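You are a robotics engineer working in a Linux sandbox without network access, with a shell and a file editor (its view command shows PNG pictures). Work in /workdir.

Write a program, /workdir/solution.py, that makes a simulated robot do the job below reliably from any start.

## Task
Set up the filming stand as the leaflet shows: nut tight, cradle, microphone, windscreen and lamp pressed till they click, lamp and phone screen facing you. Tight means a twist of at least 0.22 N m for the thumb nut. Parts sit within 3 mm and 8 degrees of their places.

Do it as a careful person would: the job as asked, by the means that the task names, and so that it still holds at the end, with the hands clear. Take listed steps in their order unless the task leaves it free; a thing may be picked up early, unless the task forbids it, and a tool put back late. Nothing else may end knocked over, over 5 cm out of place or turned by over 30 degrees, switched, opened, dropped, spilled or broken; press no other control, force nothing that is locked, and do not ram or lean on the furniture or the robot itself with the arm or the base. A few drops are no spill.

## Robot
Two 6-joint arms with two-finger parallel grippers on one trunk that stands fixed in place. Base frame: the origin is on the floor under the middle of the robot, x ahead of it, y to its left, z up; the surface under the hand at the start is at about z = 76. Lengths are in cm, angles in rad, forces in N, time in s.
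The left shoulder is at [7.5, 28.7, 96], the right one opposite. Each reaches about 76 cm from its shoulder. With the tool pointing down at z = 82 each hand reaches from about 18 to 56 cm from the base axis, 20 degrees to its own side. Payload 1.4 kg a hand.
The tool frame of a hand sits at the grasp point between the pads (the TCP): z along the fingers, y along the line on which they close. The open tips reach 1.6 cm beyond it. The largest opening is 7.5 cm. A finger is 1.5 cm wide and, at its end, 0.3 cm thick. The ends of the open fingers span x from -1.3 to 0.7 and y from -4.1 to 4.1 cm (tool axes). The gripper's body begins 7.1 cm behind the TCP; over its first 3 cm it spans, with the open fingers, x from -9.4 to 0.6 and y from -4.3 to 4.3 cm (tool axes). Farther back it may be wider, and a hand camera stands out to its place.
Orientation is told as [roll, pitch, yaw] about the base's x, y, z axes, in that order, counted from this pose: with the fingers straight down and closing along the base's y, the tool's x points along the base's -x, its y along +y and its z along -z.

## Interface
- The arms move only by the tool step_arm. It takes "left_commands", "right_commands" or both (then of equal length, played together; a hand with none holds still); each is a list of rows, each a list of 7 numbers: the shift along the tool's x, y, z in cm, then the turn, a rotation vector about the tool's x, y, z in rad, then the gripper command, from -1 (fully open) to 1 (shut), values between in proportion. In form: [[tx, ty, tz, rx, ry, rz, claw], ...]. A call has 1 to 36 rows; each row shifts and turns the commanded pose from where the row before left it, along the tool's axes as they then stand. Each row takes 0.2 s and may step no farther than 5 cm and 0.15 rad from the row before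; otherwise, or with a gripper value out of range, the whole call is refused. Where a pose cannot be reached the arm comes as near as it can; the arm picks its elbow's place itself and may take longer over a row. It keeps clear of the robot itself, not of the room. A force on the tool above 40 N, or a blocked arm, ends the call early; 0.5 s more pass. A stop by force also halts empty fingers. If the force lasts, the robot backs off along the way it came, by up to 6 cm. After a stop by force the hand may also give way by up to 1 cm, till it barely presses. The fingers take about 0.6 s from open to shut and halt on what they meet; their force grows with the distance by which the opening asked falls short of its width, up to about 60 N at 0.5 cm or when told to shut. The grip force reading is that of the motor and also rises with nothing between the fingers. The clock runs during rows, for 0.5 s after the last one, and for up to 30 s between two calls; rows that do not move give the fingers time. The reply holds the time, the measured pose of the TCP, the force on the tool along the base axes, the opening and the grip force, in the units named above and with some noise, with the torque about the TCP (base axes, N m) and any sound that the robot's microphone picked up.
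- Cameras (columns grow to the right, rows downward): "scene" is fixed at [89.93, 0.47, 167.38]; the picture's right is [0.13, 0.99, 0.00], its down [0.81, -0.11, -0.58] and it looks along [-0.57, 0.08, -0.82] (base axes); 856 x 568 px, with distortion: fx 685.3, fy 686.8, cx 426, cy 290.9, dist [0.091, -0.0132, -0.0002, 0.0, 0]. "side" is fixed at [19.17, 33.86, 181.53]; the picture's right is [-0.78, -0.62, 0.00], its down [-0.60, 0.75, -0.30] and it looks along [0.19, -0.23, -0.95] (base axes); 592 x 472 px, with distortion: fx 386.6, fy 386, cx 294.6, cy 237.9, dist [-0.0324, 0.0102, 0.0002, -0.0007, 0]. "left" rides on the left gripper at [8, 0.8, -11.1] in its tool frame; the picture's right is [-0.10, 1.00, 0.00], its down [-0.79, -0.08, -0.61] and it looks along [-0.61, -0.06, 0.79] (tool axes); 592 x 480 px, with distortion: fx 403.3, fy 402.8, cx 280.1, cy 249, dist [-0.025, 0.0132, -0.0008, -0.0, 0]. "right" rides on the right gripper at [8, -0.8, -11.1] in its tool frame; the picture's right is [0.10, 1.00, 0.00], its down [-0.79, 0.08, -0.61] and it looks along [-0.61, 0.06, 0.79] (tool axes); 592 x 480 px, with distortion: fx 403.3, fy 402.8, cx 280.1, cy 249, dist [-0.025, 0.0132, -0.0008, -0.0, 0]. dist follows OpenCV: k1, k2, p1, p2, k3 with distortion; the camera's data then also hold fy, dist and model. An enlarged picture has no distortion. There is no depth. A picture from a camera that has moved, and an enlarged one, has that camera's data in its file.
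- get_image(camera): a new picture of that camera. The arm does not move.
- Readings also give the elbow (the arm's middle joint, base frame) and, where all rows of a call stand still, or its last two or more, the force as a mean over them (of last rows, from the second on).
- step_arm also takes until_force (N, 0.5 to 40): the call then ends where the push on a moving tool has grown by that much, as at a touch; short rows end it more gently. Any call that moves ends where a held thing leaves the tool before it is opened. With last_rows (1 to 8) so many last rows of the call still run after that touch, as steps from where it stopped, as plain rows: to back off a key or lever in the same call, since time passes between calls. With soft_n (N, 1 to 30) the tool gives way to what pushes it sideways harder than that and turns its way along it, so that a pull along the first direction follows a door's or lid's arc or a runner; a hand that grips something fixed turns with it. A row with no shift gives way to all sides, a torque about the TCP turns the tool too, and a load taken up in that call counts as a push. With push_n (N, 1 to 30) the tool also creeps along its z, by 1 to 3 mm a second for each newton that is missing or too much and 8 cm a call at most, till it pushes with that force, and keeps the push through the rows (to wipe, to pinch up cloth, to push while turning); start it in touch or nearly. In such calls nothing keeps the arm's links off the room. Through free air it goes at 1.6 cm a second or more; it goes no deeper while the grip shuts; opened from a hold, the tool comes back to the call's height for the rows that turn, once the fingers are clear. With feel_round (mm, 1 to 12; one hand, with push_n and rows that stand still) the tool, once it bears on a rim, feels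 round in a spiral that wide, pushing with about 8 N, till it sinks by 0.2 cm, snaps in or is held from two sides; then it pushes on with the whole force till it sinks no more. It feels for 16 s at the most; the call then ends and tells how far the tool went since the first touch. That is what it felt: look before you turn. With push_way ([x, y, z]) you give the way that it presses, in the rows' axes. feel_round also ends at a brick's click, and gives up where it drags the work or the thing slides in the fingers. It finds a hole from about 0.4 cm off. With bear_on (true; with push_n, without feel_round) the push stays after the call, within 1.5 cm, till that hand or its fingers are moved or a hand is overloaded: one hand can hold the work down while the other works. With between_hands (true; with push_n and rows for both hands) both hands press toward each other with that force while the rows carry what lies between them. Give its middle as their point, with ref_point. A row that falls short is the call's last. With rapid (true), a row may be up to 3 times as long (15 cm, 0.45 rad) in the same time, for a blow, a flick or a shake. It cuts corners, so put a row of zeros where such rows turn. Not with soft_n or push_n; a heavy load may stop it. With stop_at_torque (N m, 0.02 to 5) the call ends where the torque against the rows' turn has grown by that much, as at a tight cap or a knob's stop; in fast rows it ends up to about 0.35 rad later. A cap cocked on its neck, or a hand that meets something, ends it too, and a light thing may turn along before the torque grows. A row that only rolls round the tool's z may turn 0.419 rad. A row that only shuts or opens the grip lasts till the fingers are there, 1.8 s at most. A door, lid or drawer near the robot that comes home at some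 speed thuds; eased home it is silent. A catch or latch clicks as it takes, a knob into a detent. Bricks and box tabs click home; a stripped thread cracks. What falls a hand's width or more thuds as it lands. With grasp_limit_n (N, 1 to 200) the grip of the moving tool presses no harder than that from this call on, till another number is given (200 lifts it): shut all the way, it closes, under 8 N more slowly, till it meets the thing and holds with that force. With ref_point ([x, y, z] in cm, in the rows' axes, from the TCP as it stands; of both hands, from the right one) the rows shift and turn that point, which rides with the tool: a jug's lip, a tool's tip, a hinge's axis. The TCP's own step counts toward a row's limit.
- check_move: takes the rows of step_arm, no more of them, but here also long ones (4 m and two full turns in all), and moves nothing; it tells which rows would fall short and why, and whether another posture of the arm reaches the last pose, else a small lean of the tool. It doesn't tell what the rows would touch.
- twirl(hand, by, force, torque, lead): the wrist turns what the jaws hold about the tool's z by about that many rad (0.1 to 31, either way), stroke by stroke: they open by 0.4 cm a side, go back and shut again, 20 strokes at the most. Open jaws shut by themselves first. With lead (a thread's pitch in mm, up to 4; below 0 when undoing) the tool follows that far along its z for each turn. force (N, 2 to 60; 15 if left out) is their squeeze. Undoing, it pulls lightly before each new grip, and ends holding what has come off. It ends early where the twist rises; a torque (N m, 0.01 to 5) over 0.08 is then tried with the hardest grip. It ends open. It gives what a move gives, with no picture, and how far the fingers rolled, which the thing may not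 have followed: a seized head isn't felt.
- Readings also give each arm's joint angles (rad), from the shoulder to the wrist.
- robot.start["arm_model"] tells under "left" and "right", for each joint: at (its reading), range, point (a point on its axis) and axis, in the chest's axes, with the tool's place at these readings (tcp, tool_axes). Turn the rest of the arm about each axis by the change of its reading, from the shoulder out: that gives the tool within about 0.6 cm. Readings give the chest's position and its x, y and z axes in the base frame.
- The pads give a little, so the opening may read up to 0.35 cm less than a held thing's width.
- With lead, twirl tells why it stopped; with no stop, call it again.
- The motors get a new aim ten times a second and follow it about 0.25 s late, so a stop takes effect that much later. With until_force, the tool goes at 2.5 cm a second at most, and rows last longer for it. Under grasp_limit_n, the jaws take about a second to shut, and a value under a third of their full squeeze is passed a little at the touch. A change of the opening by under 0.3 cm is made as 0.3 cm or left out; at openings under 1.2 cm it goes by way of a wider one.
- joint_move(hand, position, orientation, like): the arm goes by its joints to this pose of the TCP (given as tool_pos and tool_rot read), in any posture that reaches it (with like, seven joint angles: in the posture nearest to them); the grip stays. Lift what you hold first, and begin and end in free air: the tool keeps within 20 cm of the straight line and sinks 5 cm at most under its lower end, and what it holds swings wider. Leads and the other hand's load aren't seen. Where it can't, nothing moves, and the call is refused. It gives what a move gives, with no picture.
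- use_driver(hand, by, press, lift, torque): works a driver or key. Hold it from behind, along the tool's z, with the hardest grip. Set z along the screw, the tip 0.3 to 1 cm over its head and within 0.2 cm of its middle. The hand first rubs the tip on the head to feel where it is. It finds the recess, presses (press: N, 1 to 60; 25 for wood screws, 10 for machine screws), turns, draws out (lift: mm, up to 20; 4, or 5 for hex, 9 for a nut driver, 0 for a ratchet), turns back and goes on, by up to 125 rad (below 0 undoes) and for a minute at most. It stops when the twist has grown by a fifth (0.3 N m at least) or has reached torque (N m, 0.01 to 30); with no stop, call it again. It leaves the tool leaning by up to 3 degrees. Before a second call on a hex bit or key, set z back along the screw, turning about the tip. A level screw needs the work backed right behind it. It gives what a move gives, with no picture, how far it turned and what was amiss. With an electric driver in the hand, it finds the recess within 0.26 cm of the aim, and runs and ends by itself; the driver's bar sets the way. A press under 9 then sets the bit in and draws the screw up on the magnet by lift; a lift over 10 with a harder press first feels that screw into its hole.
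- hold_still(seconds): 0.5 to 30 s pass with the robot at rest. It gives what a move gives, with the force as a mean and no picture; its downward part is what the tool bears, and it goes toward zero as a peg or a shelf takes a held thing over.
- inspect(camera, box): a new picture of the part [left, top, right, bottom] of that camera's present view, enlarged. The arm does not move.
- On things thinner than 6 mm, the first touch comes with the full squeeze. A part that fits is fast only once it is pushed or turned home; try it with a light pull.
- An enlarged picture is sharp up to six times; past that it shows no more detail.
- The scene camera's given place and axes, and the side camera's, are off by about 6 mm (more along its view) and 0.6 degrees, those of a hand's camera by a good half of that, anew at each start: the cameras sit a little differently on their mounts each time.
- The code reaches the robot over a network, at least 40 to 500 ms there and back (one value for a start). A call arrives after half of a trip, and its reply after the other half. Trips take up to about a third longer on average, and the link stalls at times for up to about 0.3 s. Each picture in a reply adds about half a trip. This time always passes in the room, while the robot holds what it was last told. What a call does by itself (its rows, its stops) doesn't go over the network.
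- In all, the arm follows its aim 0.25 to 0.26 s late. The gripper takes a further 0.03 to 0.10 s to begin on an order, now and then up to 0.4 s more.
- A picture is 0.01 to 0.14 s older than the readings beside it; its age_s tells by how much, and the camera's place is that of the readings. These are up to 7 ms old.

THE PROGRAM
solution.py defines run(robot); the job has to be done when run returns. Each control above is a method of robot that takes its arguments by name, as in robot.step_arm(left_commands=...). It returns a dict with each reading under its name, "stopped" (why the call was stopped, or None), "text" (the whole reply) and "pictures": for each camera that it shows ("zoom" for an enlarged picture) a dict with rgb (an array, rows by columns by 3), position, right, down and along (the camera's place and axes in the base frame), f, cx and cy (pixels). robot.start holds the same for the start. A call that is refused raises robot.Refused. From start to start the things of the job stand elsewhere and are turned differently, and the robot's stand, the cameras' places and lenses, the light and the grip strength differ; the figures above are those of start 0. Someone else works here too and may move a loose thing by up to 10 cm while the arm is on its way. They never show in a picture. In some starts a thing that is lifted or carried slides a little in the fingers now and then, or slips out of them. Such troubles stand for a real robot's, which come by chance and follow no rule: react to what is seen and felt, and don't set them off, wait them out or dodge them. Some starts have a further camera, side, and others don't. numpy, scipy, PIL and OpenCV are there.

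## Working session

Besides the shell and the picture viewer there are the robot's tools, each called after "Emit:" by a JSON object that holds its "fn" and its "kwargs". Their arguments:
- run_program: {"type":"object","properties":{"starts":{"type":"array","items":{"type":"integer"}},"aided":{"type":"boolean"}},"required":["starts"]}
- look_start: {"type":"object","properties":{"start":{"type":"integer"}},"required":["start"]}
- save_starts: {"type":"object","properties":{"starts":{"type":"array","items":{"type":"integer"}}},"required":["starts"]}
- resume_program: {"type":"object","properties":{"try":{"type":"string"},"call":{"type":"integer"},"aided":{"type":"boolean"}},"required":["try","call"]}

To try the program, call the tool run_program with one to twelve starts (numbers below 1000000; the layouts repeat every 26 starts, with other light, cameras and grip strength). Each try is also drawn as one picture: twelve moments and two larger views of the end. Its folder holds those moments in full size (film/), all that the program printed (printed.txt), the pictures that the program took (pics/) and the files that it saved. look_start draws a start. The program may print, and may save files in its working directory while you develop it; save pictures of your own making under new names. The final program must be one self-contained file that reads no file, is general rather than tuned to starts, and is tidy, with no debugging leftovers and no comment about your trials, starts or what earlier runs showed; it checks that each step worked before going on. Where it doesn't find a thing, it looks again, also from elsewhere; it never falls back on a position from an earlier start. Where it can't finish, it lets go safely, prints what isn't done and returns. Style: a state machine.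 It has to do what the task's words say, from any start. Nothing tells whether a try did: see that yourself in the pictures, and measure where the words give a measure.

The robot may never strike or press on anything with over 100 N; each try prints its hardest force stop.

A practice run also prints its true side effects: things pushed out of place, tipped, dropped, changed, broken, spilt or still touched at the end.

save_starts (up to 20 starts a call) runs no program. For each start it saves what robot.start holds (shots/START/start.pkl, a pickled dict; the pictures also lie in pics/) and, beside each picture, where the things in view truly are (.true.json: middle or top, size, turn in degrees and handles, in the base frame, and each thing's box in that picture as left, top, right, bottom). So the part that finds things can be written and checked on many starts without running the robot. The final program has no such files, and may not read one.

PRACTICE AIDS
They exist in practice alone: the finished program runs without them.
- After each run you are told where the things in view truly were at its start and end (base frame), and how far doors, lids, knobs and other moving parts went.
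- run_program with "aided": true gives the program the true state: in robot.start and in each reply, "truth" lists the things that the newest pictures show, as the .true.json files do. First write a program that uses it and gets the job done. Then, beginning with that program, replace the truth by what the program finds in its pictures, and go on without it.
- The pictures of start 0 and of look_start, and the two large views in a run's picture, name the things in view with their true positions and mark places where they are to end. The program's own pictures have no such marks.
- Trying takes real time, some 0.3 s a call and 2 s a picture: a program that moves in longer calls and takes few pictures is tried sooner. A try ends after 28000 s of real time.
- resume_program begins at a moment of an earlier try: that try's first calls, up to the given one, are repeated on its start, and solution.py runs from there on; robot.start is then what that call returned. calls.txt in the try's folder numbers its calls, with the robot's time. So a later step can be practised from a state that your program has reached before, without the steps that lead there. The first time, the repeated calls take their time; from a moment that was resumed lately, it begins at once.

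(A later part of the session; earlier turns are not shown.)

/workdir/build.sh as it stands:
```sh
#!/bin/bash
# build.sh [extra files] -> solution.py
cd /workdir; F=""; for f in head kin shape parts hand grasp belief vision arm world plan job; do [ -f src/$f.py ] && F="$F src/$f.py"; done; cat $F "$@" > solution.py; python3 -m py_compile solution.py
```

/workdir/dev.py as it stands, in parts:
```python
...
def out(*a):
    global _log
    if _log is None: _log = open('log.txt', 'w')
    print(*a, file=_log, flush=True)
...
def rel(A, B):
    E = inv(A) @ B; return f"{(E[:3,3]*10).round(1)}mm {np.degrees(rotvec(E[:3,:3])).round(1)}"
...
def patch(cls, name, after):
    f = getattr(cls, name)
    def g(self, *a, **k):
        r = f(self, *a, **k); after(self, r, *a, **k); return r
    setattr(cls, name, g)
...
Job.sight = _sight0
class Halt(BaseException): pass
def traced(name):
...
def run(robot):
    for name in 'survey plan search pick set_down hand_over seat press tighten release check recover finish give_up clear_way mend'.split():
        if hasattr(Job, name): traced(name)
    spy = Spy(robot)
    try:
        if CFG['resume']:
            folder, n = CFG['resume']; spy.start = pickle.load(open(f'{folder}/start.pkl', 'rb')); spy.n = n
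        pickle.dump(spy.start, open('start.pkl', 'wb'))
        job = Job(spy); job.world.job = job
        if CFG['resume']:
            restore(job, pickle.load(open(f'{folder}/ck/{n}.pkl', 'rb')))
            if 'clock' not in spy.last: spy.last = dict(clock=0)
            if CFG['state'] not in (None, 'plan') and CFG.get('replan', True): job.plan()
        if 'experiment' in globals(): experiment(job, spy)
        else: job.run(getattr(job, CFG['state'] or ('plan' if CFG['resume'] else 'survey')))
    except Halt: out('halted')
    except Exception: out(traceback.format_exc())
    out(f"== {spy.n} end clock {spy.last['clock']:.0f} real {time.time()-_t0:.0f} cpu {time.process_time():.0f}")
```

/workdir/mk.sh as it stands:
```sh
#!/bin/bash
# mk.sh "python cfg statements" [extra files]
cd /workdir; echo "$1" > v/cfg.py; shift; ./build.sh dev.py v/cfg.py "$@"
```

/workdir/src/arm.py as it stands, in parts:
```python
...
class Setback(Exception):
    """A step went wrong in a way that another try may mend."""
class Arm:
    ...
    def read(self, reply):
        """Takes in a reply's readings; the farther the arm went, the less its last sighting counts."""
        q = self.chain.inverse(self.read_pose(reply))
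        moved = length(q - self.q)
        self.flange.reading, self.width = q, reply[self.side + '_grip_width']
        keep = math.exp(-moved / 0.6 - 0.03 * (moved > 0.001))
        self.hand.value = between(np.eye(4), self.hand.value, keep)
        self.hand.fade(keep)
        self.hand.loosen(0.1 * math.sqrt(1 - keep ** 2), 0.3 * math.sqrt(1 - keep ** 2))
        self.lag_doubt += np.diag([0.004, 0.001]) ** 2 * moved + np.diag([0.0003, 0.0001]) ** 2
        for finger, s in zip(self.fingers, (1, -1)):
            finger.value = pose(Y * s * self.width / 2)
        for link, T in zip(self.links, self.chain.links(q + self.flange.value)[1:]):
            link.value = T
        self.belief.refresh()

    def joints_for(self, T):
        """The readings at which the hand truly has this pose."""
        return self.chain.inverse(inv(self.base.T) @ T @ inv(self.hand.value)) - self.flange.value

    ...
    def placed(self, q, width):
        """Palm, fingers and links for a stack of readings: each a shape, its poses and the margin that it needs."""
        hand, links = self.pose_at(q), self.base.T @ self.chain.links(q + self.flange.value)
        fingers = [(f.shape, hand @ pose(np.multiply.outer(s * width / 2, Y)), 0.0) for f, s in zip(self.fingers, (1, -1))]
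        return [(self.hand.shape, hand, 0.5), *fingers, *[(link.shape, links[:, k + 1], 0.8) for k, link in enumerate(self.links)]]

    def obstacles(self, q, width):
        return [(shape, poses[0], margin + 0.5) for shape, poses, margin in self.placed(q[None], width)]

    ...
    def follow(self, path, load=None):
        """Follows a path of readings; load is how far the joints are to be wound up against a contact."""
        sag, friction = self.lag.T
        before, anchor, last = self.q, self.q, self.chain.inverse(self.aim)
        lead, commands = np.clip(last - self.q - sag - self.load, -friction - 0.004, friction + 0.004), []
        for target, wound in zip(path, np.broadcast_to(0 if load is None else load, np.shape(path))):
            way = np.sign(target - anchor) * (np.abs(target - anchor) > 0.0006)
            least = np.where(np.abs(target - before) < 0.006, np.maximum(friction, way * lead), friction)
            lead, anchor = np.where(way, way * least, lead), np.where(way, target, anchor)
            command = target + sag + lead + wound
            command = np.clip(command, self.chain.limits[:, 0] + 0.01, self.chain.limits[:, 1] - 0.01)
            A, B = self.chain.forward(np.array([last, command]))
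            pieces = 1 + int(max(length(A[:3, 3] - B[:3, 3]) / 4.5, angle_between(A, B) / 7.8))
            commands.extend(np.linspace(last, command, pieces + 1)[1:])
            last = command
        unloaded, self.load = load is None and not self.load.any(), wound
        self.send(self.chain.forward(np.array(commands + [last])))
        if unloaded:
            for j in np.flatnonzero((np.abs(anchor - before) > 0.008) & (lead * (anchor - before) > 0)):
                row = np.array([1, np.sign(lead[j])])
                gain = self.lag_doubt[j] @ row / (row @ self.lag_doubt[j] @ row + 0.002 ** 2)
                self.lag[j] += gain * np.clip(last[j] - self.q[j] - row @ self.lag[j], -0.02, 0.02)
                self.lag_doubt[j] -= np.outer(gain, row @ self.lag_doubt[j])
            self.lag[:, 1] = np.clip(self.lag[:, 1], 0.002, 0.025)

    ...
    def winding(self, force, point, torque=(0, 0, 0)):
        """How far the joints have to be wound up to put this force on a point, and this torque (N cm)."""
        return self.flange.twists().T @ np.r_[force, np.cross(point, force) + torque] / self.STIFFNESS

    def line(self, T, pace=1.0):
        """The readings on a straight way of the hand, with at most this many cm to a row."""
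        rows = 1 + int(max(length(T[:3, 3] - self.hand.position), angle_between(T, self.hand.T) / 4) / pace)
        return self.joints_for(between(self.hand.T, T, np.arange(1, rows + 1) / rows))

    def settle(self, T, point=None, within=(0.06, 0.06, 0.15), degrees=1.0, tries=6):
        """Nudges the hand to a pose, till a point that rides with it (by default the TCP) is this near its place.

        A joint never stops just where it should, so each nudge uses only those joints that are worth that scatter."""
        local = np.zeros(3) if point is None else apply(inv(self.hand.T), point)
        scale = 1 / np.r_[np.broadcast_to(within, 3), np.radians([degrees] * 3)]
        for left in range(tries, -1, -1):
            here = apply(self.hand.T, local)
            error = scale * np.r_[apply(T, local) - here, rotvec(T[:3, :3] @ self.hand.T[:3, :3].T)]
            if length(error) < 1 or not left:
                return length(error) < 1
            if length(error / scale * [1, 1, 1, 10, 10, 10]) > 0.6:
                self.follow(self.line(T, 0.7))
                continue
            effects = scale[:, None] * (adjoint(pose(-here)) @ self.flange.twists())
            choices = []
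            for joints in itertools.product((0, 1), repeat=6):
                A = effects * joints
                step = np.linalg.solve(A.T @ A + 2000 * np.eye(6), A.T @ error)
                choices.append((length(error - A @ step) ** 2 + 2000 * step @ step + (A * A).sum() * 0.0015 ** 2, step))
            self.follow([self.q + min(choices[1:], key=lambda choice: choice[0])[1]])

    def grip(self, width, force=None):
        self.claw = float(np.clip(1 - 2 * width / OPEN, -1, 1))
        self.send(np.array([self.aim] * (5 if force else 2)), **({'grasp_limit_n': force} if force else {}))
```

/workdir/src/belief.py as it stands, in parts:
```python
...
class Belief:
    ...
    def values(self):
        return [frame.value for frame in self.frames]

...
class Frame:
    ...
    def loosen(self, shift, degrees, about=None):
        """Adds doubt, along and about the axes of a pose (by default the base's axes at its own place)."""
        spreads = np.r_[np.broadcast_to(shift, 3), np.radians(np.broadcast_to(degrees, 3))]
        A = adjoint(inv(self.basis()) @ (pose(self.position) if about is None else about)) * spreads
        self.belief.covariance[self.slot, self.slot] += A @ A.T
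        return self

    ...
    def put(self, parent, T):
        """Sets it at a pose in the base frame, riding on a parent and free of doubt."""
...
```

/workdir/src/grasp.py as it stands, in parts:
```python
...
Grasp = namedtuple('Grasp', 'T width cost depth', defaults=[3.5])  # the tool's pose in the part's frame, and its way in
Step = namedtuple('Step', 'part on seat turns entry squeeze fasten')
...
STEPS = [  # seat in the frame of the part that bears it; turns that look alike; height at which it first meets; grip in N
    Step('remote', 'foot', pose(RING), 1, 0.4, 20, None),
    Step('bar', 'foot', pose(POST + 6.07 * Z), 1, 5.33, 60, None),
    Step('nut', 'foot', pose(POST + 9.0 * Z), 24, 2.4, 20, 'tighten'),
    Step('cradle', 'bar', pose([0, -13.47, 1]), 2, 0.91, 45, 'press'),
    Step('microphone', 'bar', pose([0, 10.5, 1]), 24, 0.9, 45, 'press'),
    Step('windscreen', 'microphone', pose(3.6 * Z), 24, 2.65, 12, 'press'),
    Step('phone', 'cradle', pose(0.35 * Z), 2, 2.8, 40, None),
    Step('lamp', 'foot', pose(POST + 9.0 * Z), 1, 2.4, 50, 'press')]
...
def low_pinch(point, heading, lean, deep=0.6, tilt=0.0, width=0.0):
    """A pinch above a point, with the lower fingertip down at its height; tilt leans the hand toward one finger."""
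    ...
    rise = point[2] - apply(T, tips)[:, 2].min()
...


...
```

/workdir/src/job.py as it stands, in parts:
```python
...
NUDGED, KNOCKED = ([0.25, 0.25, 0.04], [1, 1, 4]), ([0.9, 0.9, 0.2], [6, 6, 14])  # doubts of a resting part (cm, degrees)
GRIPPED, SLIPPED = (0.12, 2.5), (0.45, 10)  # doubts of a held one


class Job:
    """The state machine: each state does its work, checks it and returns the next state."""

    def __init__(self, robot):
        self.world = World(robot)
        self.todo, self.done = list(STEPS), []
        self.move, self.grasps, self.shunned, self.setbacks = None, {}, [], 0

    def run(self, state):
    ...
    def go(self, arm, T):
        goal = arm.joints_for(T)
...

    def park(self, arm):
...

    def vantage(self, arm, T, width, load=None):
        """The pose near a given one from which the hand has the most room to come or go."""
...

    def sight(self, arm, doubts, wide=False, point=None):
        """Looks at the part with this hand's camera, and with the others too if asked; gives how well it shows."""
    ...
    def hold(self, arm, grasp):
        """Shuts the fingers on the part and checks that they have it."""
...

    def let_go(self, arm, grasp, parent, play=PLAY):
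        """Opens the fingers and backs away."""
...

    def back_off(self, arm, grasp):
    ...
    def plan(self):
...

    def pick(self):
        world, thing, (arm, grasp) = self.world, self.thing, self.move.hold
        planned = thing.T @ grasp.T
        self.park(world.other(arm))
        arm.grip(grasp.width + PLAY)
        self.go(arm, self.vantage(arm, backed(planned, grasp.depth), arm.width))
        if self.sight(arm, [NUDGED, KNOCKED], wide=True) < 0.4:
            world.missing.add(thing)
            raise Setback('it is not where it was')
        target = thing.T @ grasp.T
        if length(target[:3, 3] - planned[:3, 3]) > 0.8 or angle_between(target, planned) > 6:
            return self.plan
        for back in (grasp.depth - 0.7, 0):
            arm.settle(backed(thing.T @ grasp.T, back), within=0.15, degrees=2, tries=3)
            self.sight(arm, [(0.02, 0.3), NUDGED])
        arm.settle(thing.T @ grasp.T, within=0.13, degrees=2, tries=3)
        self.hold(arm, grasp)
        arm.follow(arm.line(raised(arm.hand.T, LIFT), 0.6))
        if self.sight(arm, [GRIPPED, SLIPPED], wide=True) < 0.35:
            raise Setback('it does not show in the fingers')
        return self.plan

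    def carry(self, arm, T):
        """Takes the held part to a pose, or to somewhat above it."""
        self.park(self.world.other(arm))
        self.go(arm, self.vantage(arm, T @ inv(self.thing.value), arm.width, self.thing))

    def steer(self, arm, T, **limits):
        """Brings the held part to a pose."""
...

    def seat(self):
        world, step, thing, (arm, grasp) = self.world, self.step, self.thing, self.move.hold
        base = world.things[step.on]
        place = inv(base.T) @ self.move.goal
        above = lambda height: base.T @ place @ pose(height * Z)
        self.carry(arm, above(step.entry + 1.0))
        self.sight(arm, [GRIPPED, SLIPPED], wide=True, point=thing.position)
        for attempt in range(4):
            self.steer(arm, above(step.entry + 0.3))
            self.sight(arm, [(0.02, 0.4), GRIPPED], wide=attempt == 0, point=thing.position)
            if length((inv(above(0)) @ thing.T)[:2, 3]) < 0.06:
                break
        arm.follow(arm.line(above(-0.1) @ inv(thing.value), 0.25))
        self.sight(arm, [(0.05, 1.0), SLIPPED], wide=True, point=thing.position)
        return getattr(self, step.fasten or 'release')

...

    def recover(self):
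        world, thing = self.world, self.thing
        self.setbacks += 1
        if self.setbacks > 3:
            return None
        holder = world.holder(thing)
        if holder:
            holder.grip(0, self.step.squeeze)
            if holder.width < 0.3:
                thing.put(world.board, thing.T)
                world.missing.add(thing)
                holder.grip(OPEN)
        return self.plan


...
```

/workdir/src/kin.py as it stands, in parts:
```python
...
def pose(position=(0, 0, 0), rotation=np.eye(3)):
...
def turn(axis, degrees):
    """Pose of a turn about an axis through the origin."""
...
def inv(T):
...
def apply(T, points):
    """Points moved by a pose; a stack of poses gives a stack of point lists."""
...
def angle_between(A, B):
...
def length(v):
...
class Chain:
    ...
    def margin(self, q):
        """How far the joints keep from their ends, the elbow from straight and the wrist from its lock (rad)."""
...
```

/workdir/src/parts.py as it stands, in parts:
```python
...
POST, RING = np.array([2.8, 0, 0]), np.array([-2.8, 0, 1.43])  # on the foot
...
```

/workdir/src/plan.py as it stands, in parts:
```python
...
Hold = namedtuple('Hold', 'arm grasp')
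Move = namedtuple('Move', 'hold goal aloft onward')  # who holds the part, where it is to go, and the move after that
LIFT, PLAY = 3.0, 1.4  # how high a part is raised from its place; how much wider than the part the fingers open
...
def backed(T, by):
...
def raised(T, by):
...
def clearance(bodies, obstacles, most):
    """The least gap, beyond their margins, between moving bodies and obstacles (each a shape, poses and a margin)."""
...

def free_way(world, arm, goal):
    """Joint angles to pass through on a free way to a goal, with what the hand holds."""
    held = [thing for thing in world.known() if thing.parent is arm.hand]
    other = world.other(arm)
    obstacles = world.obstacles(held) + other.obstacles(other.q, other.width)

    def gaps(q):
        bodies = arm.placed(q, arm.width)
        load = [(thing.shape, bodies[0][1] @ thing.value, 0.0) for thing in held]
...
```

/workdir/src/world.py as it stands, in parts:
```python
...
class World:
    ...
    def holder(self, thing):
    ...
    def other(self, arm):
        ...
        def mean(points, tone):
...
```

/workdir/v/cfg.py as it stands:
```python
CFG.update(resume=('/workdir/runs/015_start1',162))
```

```bash
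cd /workdir
python3 - <<'E'
import re
def sub(path, a, b):
    s=open(path).read(); assert s.count(a)==1, (path, a, s.count(a)); open(path,'w').write(s.replace(a,b))
sub('src/grasp.py', "Step('nut', 'foot', pose(POST + 9.0 * Z), 24, 2.4, 20, 'tighten'),", "Step('nut', 'foot', pose(POST + 8.1 * Z), 24, 3.3, 20, 'tighten'),")
sub('src/grasp.py', "pose(0.35 * Z), 2, 2.8", "pose(0.35 * Z), 1, 2.8")
sub('src/arm.py', "self.flange.reading, self.width = q, reply[self.side + '_grip_width']", "self.flange.reading, self.width = q, reply[self.side + '_grip_width']\n        self.force, self.torque = np.array(reply[self.side + '_wrist_force']), np.array(reply[self.side + '_ft_torque'])")
sub('src/arm.py', "(5 if force else 2)", "(3 if force else 2)")
sub('src/arm.py', "0.0015 ** 2", "0.002 ** 2")
sub('src/arm.py', "within=(0.06, 0.06, 0.15), degrees=1.0, tries=6", "within=(0.08, 0.08, 0.2), degrees=1.2, tries=4")
sub('src/plan.py', "def free_way(", '''def widest_stroke(world, nut):
    """The hold and the headings, clockwise, over which a hand can turn the nut the farthest."""
    headings, strokes = np.arange(210, -211, -5), []
    for arm, lean in itertools.product(world.arms.values(), (0, 12, 24, 34, 44, 54)):
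        grasp = Grasp(low_pinch([0, 0, 0.4], 0, lean, 0.7), 3.46, 0.0, 5.0)
        tools = pose(nut.position) @ turn(Z, headings) @ grasp.T
        q = arm.joints_for(np.array([tools, raised(tools, -1.0), backed(tools, grasp.depth)]))
        good = (arm.chain.margin(q).min(0) > 0.12) & np.r_[False, np.abs(np.diff(q[0], axis=0)).max(1) < 0.3]
        if good.any():
            good[good] = clearance(arm.placed(q[0, good], grasp.width + PLAY), world.obstacles([nut]), 0.3) > 0.1
        strokes += [(Hold(arm, grasp), headings[a:b]) for a, b in np.flatnonzero(np.diff(np.r_[0, good, 0])).reshape(-1, 2)]
    if not strokes:
        raise Setback('no hand can turn it')
    return max(strokes, key=lambda stroke: len(stroke[1]))


def free_way(''')
s=open('src/job.py').read()
a=s.index("    def pick(self):"); b=s.index("    def carry(self")
s=s[:a]+'''    def reach_for(self, arm, grasp):
        """Brings the open fingers round the part; tells whether it lies as it was thought to."""
        thing = self.thing
        planned = thing.T @ grasp.T
        arm.grip(grasp.width + PLAY)
        self.go(arm, self.vantage(arm, backed(planned, grasp.depth), arm.width))
        if self.sight(arm, [GRIPPED, SLIPPED] if self.world.holder(thing) else [NUDGED, KNOCKED], wide=True) < 0.4:
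            raise Setback('it is not where it was')
        target = thing.T @ grasp.T
        if length(target[:3, 3] - planned[:3, 3]) > 0.8 or angle_between(target, planned) > 6:
            return False
        for back in (grasp.depth - 0.7, 0):
            arm.settle(backed(thing.T @ grasp.T, back), within=0.2, degrees=2, tries=2)
            self.sight(arm, [(0.02, 0.3), NUDGED])
        arm.settle(thing.T @ grasp.T, within=0.15, degrees=2, tries=3)
        return True

    def pick(self):
        arm, grasp = self.move.hold
        self.park(self.world.other(arm))
        if self.reach_for(arm, grasp):
            self.hold(arm, grasp)
            arm.follow(arm.line(raised(arm.hand.T, LIFT), 0.6))
            if self.sight(arm, [GRIPPED, SLIPPED], wide=True) < 0.35:
                raise Setback('it does not show in the fingers')
        return self.plan

    def hand_over(self):
        (giver, given), (taker, taken) = self.move.hold, self.move.onward.hold
        self.park(taker)
        self.go(giver, self.move.goal @ inv(self.thing.value))
        if self.reach_for(taker, taken) or self.reach_for(taker, taken):
            self.hold(taker, taken)
            giver.grip(given.width + PLAY)
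            self.back_off(giver, given)
            if self.sight(taker, [GRIPPED, SLIPPED], wide=True) < 0.35:
                raise Setback('it does not show in the fingers')
        return self.plan

'''+s[b:]
a=s.index("    def seat(self):"); b=s.index("    def recover(self")
s=s[:a]+'''    def above(self, height):
        """The part's pose this far over its seat."""
        return self.world.things[self.step.on].T @ self.place @ pose(np.multiply.outer(height, Z))

    def offset(self):
        """Where the part is from its seat."""
        return apply(inv(self.above(0)), self.thing.position)

    def sink(self, arm, floor):
        """Lowers the held part toward a height over its seat, and wiggles it where it sticks; tells whether it got there."""
        phase = np.linspace(0, 1, 21)[1:]
        circling = np.sin(math.pi * phase)[:, None] * np.c_[np.cos(5 * math.pi * phase), np.sin(5 * math.pi * phase), 0 * phase]
        wiggle = pose(0.3 * circling) @ turn(Z, 2.5 * np.sin(math.pi * phase) * np.sin(7 * math.pi * phase))
        for _ in range(12):
            start = self.offset()[2]
            aim, grip = max(start - 1.5, floor - 0.5), inv(self.thing.value)
            arm.follow(arm.line(self.above(aim) @ grip, 0.25), 0)
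            height = self.offset()[2]
            if height > max(aim + 0.4, floor + 0.15):
                arm.follow(arm.joints_for(self.above(height - 0.5) @ wiggle @ grip), 0)
                if self.offset()[2] > height - 0.15 and height > start - 1.1:
                    break
            if self.offset()[2] < floor + 0.15:
                break
        return self.offset()[2] < floor + 0.15

    def seat(self):
        step, thing, arm = self.step, self.thing, self.move.hold.arm
        self.place = inv(self.world.things[step.on].T) @ self.move.goal
        self.carry(arm, self.above(step.entry + 1.0))
        self.sight(arm, [GRIPPED, SLIPPED], wide=True, point=thing.position)
        floor, height = step.entry - 0.45 if step.fasten == 'press' else 0.0, step.entry
        for attempt in range(5):
            self.steer(arm, self.above(height + 0.3))
            self.sight(arm, [(0.02, 0.4), GRIPPED], wide=True, point=thing.position)
            self.steer(arm, self.above(height + 0.25), tries=2)
            self.sink(arm, floor)
            self.sight(arm, [(0.05, 1.0), SLIPPED], wide=True, point=thing.position)
            height = self.offset()[2]
            if height < floor + 0.2 and length(self.offset()[:2]) < 0.25:
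                return getattr(self, step.fasten or 'release')
        raise Setback('it does not go into its place')

    def press(self):
        thing, arm = self.thing, self.move.hold.arm
        clicks, rest = arm.clicks, arm.q
        home, down = arm.joints_for(raised(arm.hand.T, -self.offset()[2])), -self.above(0)[:3, 2]
        newton = arm.winding(down, thing.position)
        for force in range(4, 33, 4):
            arm.follow([home] * 4, np.outer(force - np.arange(4)[::-1], newton))
            if arm.clicks > clicks:
                break
        arm.follow([home] * 6, np.outer(np.linspace(force, 0, 7)[1:], newton))
        self.sight(arm, [GRIPPED, SLIPPED], wide=True, point=thing.position)
        if arm.clicks == clicks:
            raise Setback('it did not click')
        return self.release

    def tighten(self):
        world, nut, bar, foot = self.world, self.thing, self.world.things['bar'], self.world.things['foot']
        if world.holder(nut):
            self.let_go(*self.move.hold, foot)
        (arm, grasp), headings = widest_stroke(world, nut)
        self.park(world.other(arm))
        stroke = lambda: pose(nut.position) @ turn(Z, np.linspace(headings[0], headings[-1], 2 + int(np.ptp(headings) / 7))) @ grasp.T
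        nut.put(foot, pose(nut.position) @ turn(Z, np.median(headings)))
        if not self.reach_for(arm, grasp):
            return self.tighten
        arm.follow(arm.joints_for(stroke()[:len(stroke()) // 2][::-1]))
        lead, key = PITCH * np.ptp(headings) / 360, foot.T @ STEPS[1].seat
        for count in range(int(1.6 / lead)):
            arm.grip(0, 9)
            arm.follow(arm.joints_for(raised(stroke(), -0.1)), 0)
            twist = arm.torque[2]
            nut.put(foot, raised(nut.T, -lead))
            if count % 4 == 3 or twist > 0.16:
                bar.loosen(0.03, [3, 0.5, 1], key)
                self.sight(arm, [([0.03, 0.03, 0.1], 0.5)], wide=True)
            if twist > 0.16 and apply(inv(key), nut.position)[2] < 1.12:
                return self.snug
            arm.grip(grasp.width + 1.1)
            arm.follow(arm.joints_for(stroke()[::-1]))
        raise Setback('it does not run down its thread')

    def release(self):
        arm, grasp = self.move.hold
        self.let_go(arm, grasp, self.world.things[self.step.on], 0.8)
        self.thing.loosen(0.1, 2)
        self.sight(arm, [(0.05, 1.0), SLIPPED], wide=True, point=self.thing.position)
        self.done.append(self.todo.pop(0))
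        return self.plan if self.todo else None

'''+s[b:]
s=s.replace("class Job:", "PITCH = 0.175  # of the nut's thread\n\n\nclass Job:").replace("held one\n\n\nPITCH","held one\nPITCH")
open('src/job.py','w').write(s)
d=open('dev.py').read()
d=d.replace("'survey plan search pick set_down hand_over seat press tighten release", "'survey plan search pick set_down hand_over seat press tighten snug release")
d=d.replace("class Halt(", '''def _follow(arm, r, path, load=None):
    J = arm.robot.job
    if load is not None and J.todo:
        out(f"    {arm.robot.n} push rows {len(path)} F {arm.force} M {arm.torque} w {arm.width} off {(J.offset()*10).round(1) if hasattr(J,'place') else ''}")
patch(Arm, 'follow', _follow)
class Halt(''').replace("job.world.job = job","job.world.job = spy.job = job")
open('dev.py','w').write(d)
E
cat > exp.py <<'E'
def _snug(job):
    W = job.world; nut = job.thing; foot = W.things['foot']
    arm = min(W.arms.values(), key=lambda a: length(a.hand.position - nut.position))
    yaw = lambda T: np.degrees(np.arctan2(T[1, 1], T[0, 1]))
    arm.grip(4.6)
    arm.follow(arm.joints_for(pose(nut.position) @ turn(Z, np.arange(5, 41, 5)) @ pose(-nut.position) @ arm.hand.T))
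    arm.grip(0, 45)
    for tq in (10, 20, 20, 30, 30, 30, 40, 40, 40, 50, 50, 0, -10, -20, -20, -30, -30, -40, -40, 0, 40, 40, 40, 40, 40, 40, 0):
        T = pose(nut.position) @ turn(Z, -0.3 * np.sign(tq)) @ pose(-nut.position) @ arm.hand.T
        arm.follow(arm.joints_for(np.array([T, T])), arm.winding(np.zeros(3), nut.position, -tq * Z))
        out('tq', tq, 'yaw', round(yaw(arm.hand.T), 2))
    foot.loosen([0.2, 0.2, 0], [0, 0, 3]); job.sight(arm, [([0.03, 0.03, 0.1], 0.5)], wide=True); out('foot', rel(W.board.T, foot.T))
Job.snug = _snug
def experiment(job, spy):
    job.plan(); job.run(job.seat)
E
./mk.sh "CFG.update(resume=('/workdir/runs/015_start1',128))" exp.py
```

```text
(no output)
```

Emit:
{"fn": "resume_program", "kwargs": {"try": "015_start1", "call": 128}}

```text
start 1: the program ran to its end; ended at 495 s after 142 calls; force stops 0; side effects: rig nut is still touched; picture: runs/019_start1/film.png
truly, at the start (base frame, cm): shutter remote middle [38.5, -27.2, 77.5], turned -168.0 degrees; cross bar middle [30.0, 4.0, 78.4], turned -90.0 degrees; pink phone middle [49.5, -27.0, 84.2], turned 0.0 degrees; thumb nut middle [44.1, -19.3, 77.6], turned 135.0 degrees; phone cradle middle [30.4, -26.4, 77.7], turned -86.0 degrees; microphone middle [45.0, 27.9, 77.9], turned 15.0 degrees; foam windscreen middle [31.0, 31.3, 78.9], turned -55.0 degrees; small ring lamp middle [49.0, 35.0, 87.6], turned -90.0 degrees; filming stand work board middle [42.0, 5.0, 78.0], turned -90.0 degrees; filming stand foot middle [47.0, 5.0, 82.6], turned -90.0 degrees
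truly, at the end (base frame, cm): shutter remote middle [44.2, 4.9, 78.9], turned -91.0 degrees; cross bar middle [49.8, 3.0, 83.4], turned -92.0 degrees; pink phone middle [49.5, -27.0, 84.2], turned 0.0 degrees; thumb nut middle [49.8, 5.0, 84.6], turned -172.0 degrees; phone cradle middle [30.4, -26.4, 77.7], turned -86.0 degrees; microphone middle [44.8, 28.5, 78.0], turned 105.0 degrees; foam windscreen middle [31.0, 31.3, 78.9], turned -55.0 degrees; small ring lamp middle [49.0, 35.0, 87.6], turned -90.0 degrees; filming stand foot middle [47.0, 5.0, 82.6], turned -90.0 degrees; filming stand work board middle [42.0, 5.0, 78.0], turned -90.0 degrees; leaflet middle [72.0, 5.0, 89.3], turned -90.0 degrees
```

```bash
cd /workdir && grep -v ' grip right 0.0 9' runs/019_start1/log.txt | sed 's/ sd \[.*//; s/\[right.*\] toseat/toseat/' | awk '/^tq/{printf "%s | ", $0; next} {print}' | cut -c1-170
```

```text
== 128 nut plan clock 175 real 176 cpu 1
  route R3.5[-0.6  0.2  2. ] [ 43.5 -19.1  81.3] h-17 l33 > [49.5  4.7 86.6] h45 l34 cost 0.7
== 128 nut seat clock 175 real 176 cpu 1
  131 see nut 0.82 toseat [-1.9 -1.2 61.8]mm [-0.2  0.6 -1. ]
  135 settle False in 4 err [-0.4 -1.3 -0.1] 0.2deg margin 0.50
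  138 see nut 0.77 toseat [-1.3  2.3 34.7]mm [0.2 0.3 0.1]
  140 settle False in 2 err [ 0.5 -0.7  1.7] 0.6deg margin 0.50
    141 push rows 6 F [0.  0.6 1.2] M [ 0.    0.   -0.02] w 3.42 off [ 0.7 -0.8 26.2]
    142 push rows 6 F [-0.1  0.3  0.4] M [-0.02  0.02  0.  ] w 3.42 off [ 0.7 -0.2 15.5]
    143 push rows 20 F [-0.5 -0.3 -0.5] M [-0.01  0.01  0.03] w 3.42 off [ 0.3 -1.  12. ]
    144 push rows 7 F [-0.7 -0.7  2.7] M [-0.03  0.1  -0.03] w 3.42 off [0.9 1.5 0.1]
  147 see nut 0.79 toseat [ 0.1  0.1 -0. ]mm [-0.4  0.1  0.7]
== 147 nut tighten clock 202 real 217 cpu 4
  156 see nut 0.81 [left:0.79 right:0.80 scene:0.70] toseat [-0.1 -0.   0. ]mm [-0.3 -0.4 -0.4]
  158 settle True in 2 err [-0.2 -1.1 -0.9] 0.5deg margin 0.84
  159 see nut 0.82 [left:0.79] toseat [-0.1 -0.  -0. ]mm [-0.3 -0.4 -0.4]
  161 settle True in 2 err [ 1.3 -0.1 -0.5] 0.3deg margin 0.81
  162 see nut 0.78 [left:0.79] toseat [-0.1  0.  -0.1]mm [-0.2 -0.3 -0.8]
  162 settle True in 0 err [ 0.7 -0.7 -1. ] 0.5deg margin 0.81
  164 grip left 0.0 9 -> 3.45 9.7
    165 push rows 23 F [-1.1 -0.7  0.1] M [0.02 0.01 0.05] w 3.45 off [ 0.   0.1 -0.1]
  168 grip left 0.0 9 -> 3.45 10.7
    169 push rows 23 F [-3.   1.3  0.7] M [0.07 0.13 0.04] w 3.42 off [ 0.   0.1 -0.8]
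  172 grip left 0.0 9 -> 3.42 10.7
    173 push rows 23 F [-2.9  0.2 -0.5] M [0.1  0.09 0.01] w 3.42 off [ 0.   0.1 -1.5]
  176 grip left 0.0 9 -> 3.42 10.1
    177 push rows 23 F [-2.9  0.2  0.8] M [0.   0.02 0.06] w 3.42 off [ 0.   0.1 -2.3]
  180 see nut 0.78 [left:0.74 right:0.79 scene:0.74] toseat [ 0.  -0.  -2.9]mm [-0.2 -0.3 -0.8]
  183 grip left 0.0 9 -> 3.42 11.5
    184 push rows 23 F [-3.9  1.2 -0.1] M [ 0.08 -0.03  0.05] w 3.42 off [-0.  -0.  -2.9]
  187 grip left 0.0 9 -> 3.42 10.8
    188 push rows 23 F [-4.9  0.6 -0.1] M [ 0.02 -0.04  0.03] w 3.42 off [-0.  -0.  -3.7]
  191 grip left 0.0 9 -> 3.42 11.7
    192 push rows 23 F [-7.3  1.  -0.6] M [-0.01 -0.23  0.08] w 3.42 off [ 0.  -0.  -4.4]
  195 grip left 0.0 9 -> 3.42 11.0
    196 push rows 23 F [-5.3  0.9  0.8] M [-0.02 -0.12  0.03] w 3.42 off [ 0.  -0.  -5.1]
  199 see nut 0.67 [left:0.74 right:0.76 scene:0.73] toseat [-0.   0.2 -5.8]mm [-0.3 -0.1 -0.8]
  202 grip left 0.0 9 -> 3.42 6.8
    203 push rows 23 F [-5.1  0.7  0.6] M [ 0.01 -0.08  0.11] w 3.42 off [ 0.2  0.  -5.8]
  206 grip left 0.0 9 -> 3.39 11.2
    207 push rows 23 F [-5.7  1.4  0.4] M [ 0.01 -0.17 -0.01] w 3.39 off [ 0.2  0.  -6.5]
  210 grip left 0.0 9 -> 3.39 5.8
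    211 push rows 23 F [-3.8  0.9  0.1] M [ 0.04 -0.04  0.04] w 3.36 off [ 0.2 -0.  -7.3]
  214 grip left 0.0 9 -> 3.33 11.5
    215 push rows 23 F [-3.9  1.4 -1. ] M [-0.02  0.08  0.01] w 3.33 off [ 0.2 -0.  -8. ]
  218 see nut 0.63 [left:0.73 right:0.76 scene:0.71] toseat [ 0.   0.1 -8.8]mm [-0.3 -0.3 -0.8]
  221 grip left 0.0 9 -> 3.36 7.1
    222 push rows 23 F [-3.9  0.5  0. ] M [0.01 0.   0.03] w 3.36 off [ 0.1 -0.  -8.8]
  225 grip left 0.0 9 -> 3.36 12.2
    226 push rows 23 F [-4.3  1.4 -0.4] M [0.03 0.03 0.06] w 3.36 off [ 0.1 -0.  -9.5]
  229 grip left 0.0 9 -> 3.36 5.6
    230 push rows 23 F [-4.9  0.2 -0.4] M [0.01 0.   0.14] w 3.45 off [  0.1  -0.  -10.2]
  233 grip left 0.0 9 -> 3.45 10.3
    234 push rows 23 F [ 0.9 -0.9 -0.4] M [0.05 0.   0.22] w 3.45 off [  0.1  -0.  -11. ]
  237 see nut 0.62 [left:0.73 right:0.75 scene:0.74] toseat [  0.    0.2 -10.7]mm [-0.2 -0.2 -0.8]
== 237 nut snug clock 455 real 620 cpu 12
  240 grip left 0.0 45 -> 3.33 42.2
    241 push rows 2 F [-2.9  0.4 -0.6] M [ 0.1  -0.3   0.26] w 3.33 off [  0.2  -0.  -10.7]
tq 10 yaw 25.17 |     242 push rows 2 F [-2.7  1.5  0.1] M [ 0.01 -0.17  0.25] w 3.33 off [  0.2  -0.  -10.7]
tq 20 yaw 24.71 |     243 push rows 2 F [-3.1  1.4  0.5] M [ 0.07 -0.11  0.27] w 3.33 off [  0.2  -0.  -10.7]
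tq 20 yaw 24.31 |     244 push rows 2 F [-2.6  0.8  1.3] M [0.04 0.06 0.29] w 3.33 off [  0.2  -0.  -10.7]
tq 30 yaw 24.09 |     245 push rows 2 F [-1.   0.   0.7] M [0.11 0.12 0.26] w 3.33 off [  0.2  -0.  -10.7]
tq 30 yaw 23.86 |     246 push rows 2 F [-2.6  1.3  0.1] M [0.05 0.08 0.28] w 3.33 off [  0.2  -0.  -10.7]
tq 30 yaw 23.46 |     247 push rows 2 F [-1.8  0.6  0.8] M [0.01 0.14 0.34] w 3.33 off [  0.2  -0.  -10.7]
tq 40 yaw 23.26 |     248 push rows 2 F [-0.8  0.1 -0.2] M [0.06 0.21 0.36] w 3.33 off [  0.2  -0.  -10.7]
tq 40 yaw 22.86 |     249 push rows 2 F [-1.2  0.7  0.2] M [0.07 0.23 0.35] w 3.31 off [  0.2  -0.  -10.7]
tq 40 yaw 22.7 |     250 push rows 2 F [-2.7  1.2  1.3] M [0.09 0.21 0.39] w 3.31 off [  0.2  -0.  -10.7]
tq 50 yaw 21.84 |     251 push rows 2 F [-2.7 -0.3  1. ] M [0.1  0.16 0.39] w 3.31 off [  0.2  -0.  -10.7]
tq 50 yaw 21.38 |     252 push rows 2 F [-1.9  1.2  0.4] M [ 0.09 -0.32  0.22] w 3.31 off [  0.2  -0.  -10.7]
tq 0 yaw 21.72 |     253 push rows 2 F [ 4.5 -1.5 -0.4] M [ 0.06  0.16 -0.11] w 3.31 off [  0.2  -0.  -10.7]
tq -10 yaw 21.9 |     254 push rows 2 F [ 1.9 -0.7 -0.2] M [-0.02 -0.2  -0.07] w 3.31 off [  0.2  -0.  -10.7]
tq -20 yaw 22.02 |     255 push rows 2 F [ 2.3 -1.5 -0.4] M [-0.07 -0.22 -0.14] w 3.31 off [  0.2  -0.  -10.7]
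tq -20 yaw 22.14 |     256 push rows 2 F [ 0.4 -1.3 -0.7] M [ 0.02 -0.48 -0.12] w 3.31 off [  0.2  -0.  -10.7]
tq -30 yaw 22.33 |     257 push rows 2 F [-0.3 -1.1  0. ] M [ 0.01 -0.43 -0.14] w 3.31 off [  0.2  -0.  -10.7]
tq -30 yaw 22.39 |     258 push rows 2 F [ 1.3 -0.9  0.6] M [-0.04 -0.36 -0.22] w 3.31 off [  0.2  -0.  -10.7]
tq -40 yaw 22.8 |     259 push rows 2 F [ 1.3 -1.7 -0.2] M [ 0.12 -0.39 -0.36] w 3.31 off [  0.2  -0.  -10.7]
tq -40 yaw 22.92 |     260 push rows 2 F [ 2.9 -0.8 -0.2] M [ 0.05  0.22 -0.03] w 3.31 off [  0.2  -0.  -10.7]
tq 0 yaw 22.75 |     261 push rows 2 F [-2.3  0.9  0.8] M [0.11 0.25 0.31] w 3.31 off [  0.2  -0.  -10.7]
tq 40 yaw 22.23 |     262 push rows 2 F [-1.4  1.2  0.6] M [0.08 0.32 0.34] w 3.31 off [  0.2  -0.  -10.7]
tq 40 yaw 22.11 |     263 push rows 2 F [-2.6 -0.3  0. ] M [0.1  0.28 0.41] w 3.31 off [  0.2  -0.  -10.7]
tq 40 yaw 21.51 |     264 push rows 2 F [-1.4 -0.4  0.3] M [0.09 0.28 0.33] w 3.31 off [  0.2  -0.  -10.7]
tq 40 yaw 21.4 |     265 push rows 2 F [-3.2  0.8  0.4] M [ 0.07 -0.04  0.44] w 3.31 off [  0.2  -0.  -10.7]
tq 40 yaw 20.86 |     266 push rows 2 F [-3.3  1.3  1.2] M [0.1  0.12 0.47] w 3.31 off [  0.2  -0.  -10.7]
tq 40 yaw 20.74 |     267 push rows 2 F [-4.9  0.9  1.2] M [ 0.13 -0.65  0.35] w 3.31 off [  0.2  -0.  -10.7]
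tq 0 yaw 20.91 |   270 see nut 0.70 [left:0.67 right:0.75 scene:0.74] toseat [  0.    0.  -10.7]mm [-0.2 -0.4 -0.8]
foot [50.4  0.3 -0.1]mm [ 0.  -0.1 -0.3]
== 270 end clock 494 real 730 cpu 14
```

```bash
cd /workdir && wc -l runs/019_start1/calls.txt && sed -n '228,238p' runs/019_start1/calls.txt | tr '\n' ';' && python3 - <<'E'
def sub(path, a, b):
    s=open(path).read(); assert s.count(a)==1, (path, a, s.count(a)); open(path,'w').write(s.replace(a,b))
s=open('src/job.py').read()
a=s.index("    def tighten(self):"); b=s.index("    def release(self")
s=s[:a]+'''    def tighten(self):
        """Runs the nut down with a grip so light that the fingers slip once it bears on the bar."""
        world, nut, bar, foot = self.world, self.thing, self.world.things['bar'], self.world.things['foot']
        if world.holder(nut):
            self.let_go(*self.move.hold, foot)
        hold, headings = widest_stroke(world, nut)
        (arm, grasp), turns = hold, turn(Z, np.linspace(headings[0], headings[-1], 2 + int(np.ptp(headings) / 7)))
        self.move, key = Move(hold, nut.T, False, None), foot.T @ STEPS[1].seat
        stroke = lambda: pose(nut.position) @ turns @ grasp.T
        self.park(world.other(arm))
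        nut.put(foot, pose(nut.position) @ turns[len(turns) // 2])
        if not self.reach_for(arm, grasp):
            return self.tighten
        arm.follow(arm.joints_for(stroke()[len(turns) // 2::-1]))
        lead, stuck = PITCH * np.ptp(headings) / 360, 0
        for count in range(int(1.6 / lead)):
            arm.grip(0, 9)
            arm.follow(arm.joints_for(raised(stroke(), -0.1)), 0)
            expected = apply(inv(key), nut.put(foot, raised(nut.T, -lead)).position)[2]
            twist = arm.torque[2]
            if count % 4 == 3 or expected < 1.15:
                bar.loosen(0.03, [3, 0.5, 1], key)
                self.sight(arm, [([0.03, 0.03, 0.15], 0.5)], wide=True)
            arm.grip(grasp.width + 1.1)
            height = apply(inv(key), nut.position)[2]
            if height < 1.12 and (twist > 0.16 or count % 4 == 3 or height < 1.0):
                arm.follow(arm.joints_for(stroke()[:len(turns) // 2 - 1:-1]))
                if self.snug(arm):
                    return self.release
                arm.grip(grasp.width + 1.1)
            arm.follow(arm.joints_for(stroke()[min(length(stroke()[:, :3, 2] - arm.hand.T[:3, 2]).argmin(), len(turns) - 1)::-1]))
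        raise Setback('it does not run down its thread')

    def snug(self, arm):
        """Twists the nut with a firm grip; tells whether it bore the twist that makes it tight."""
        arm.grip(0, 45)
        start, unit_twist = arm.q, arm.winding(np.zeros(3), self.thing.position, -Z)
        twists = [0.0]
        for wound in range(20, 200, 9):
            arm.follow([start], wound * unit_twist)
            twists.append(arm.torque[2])
            if np.mean(twists[-2:]) > TIGHT:
                break
        arm.follow([arm.q], 0)
        return np.mean(twists[-2:]) > TIGHT

'''+s[b:]
s=s.replace("PITCH = 0.175  # of the nut's thread","PITCH, TIGHT = 0.175, 0.40  # the nut's thread, and the twist (N m, with the wrist's friction) at which it is left")
open('src/job.py','w').write(s)
d=open('dev.py').read()
d=d.replace("tighten snug release", "tighten release")
open('dev.py','w').write(d)
E
cat > exp.py <<'E'
def experiment(job, spy):
    W = job.world; arm = W.arms['left']; nut = job.thing
    job.move = Move(Hold(arm, Grasp(np.eye(4), 3.46, 0, 5.0)), nut.T, False, None)
    arm.grip(4.6)
    arm.follow(arm.joints_for(pose(nut.position) @ turn(Z, np.arange(5, 61, 5)) @ pose(-nut.position) @ arm.hand.T))
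    out(job.snug(arm))
    job.run(job.release)
E
./mk.sh "CFG.update(resume=('/workdir/runs/019_start1',237))" exp.py
```

```text
270 runs/019_start1/calls.txt
228 434.2 s step_arm;229 436.2 s step_arm;230 441.6 s step_arm;231 442.7 s step_arm;232 448.1 s step_arm;233 450.1 s step_arm;234 455.4 s step_arm;235 455.5 s get_image;236 456.1 s inspect;237 456.3 s inspect;238 458.0 s step_arm;
```

Emit:
{"fn": "resume_program", "kwargs": {"try": "019_start1", "call": 237}}

```text
start 1: the program ran to its end; ended at 718 s after 188 calls; force stops 0; side effects: rig cradle is still touched; picture: runs/020_start1/film.png
truly, at the start (base frame, cm): shutter remote middle [38.5, -27.2, 77.5], turned -168.0 degrees; cross bar middle [30.0, 4.0, 78.4], turned -90.0 degrees; pink phone middle [49.5, -27.0, 84.2], turned 0.0 degrees; thumb nut middle [44.1, -19.3, 77.6], turned 135.0 degrees; phone cradle middle [30.4, -26.4, 77.7], turned -86.0 degrees; microphone middle [45.0, 27.9, 77.9], turned 15.0 degrees; foam windscreen middle [31.0, 31.3, 78.9], turned -55.0 degrees; small ring lamp middle [49.0, 35.0, 87.6], turned -90.0 degrees; filming stand work board middle [42.0, 5.0, 78.0], turned -90.0 degrees; filming stand foot middle [47.0, 5.0, 82.6], turned -90.0 degrees
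truly, at the end (base frame, cm): shutter remote middle [44.2, 4.9, 78.9], turned -91.0 degrees; cross bar middle [49.8, 3.0, 83.4], turned -92.0 degrees; pink phone middle [49.5, -27.0, 84.2], turned 0.0 degrees; thumb nut middle [49.8, 5.0, 84.6], turned -170.0 degrees; phone cradle middle [49.5, -8.5, 86.0], turned 88.0 degrees; microphone middle [44.8, 28.5, 78.0], turned 105.0 degrees; foam windscreen middle [31.0, 31.3, 78.9], turned -55.0 degrees; small ring lamp middle [49.0, 35.0, 87.6], turned -90.0 degrees; filming stand foot middle [47.0, 5.0, 82.6], turned -90.0 degrees; filming stand work board middle [42.0, 5.0, 78.0], turned -90.0 degrees; leaflet middle [72.0, 5.0, 89.3], turned -90.0 degrees
cradle: it did not click
cradle: it did not click
cradle: it did not click
cradle: it did not click
```

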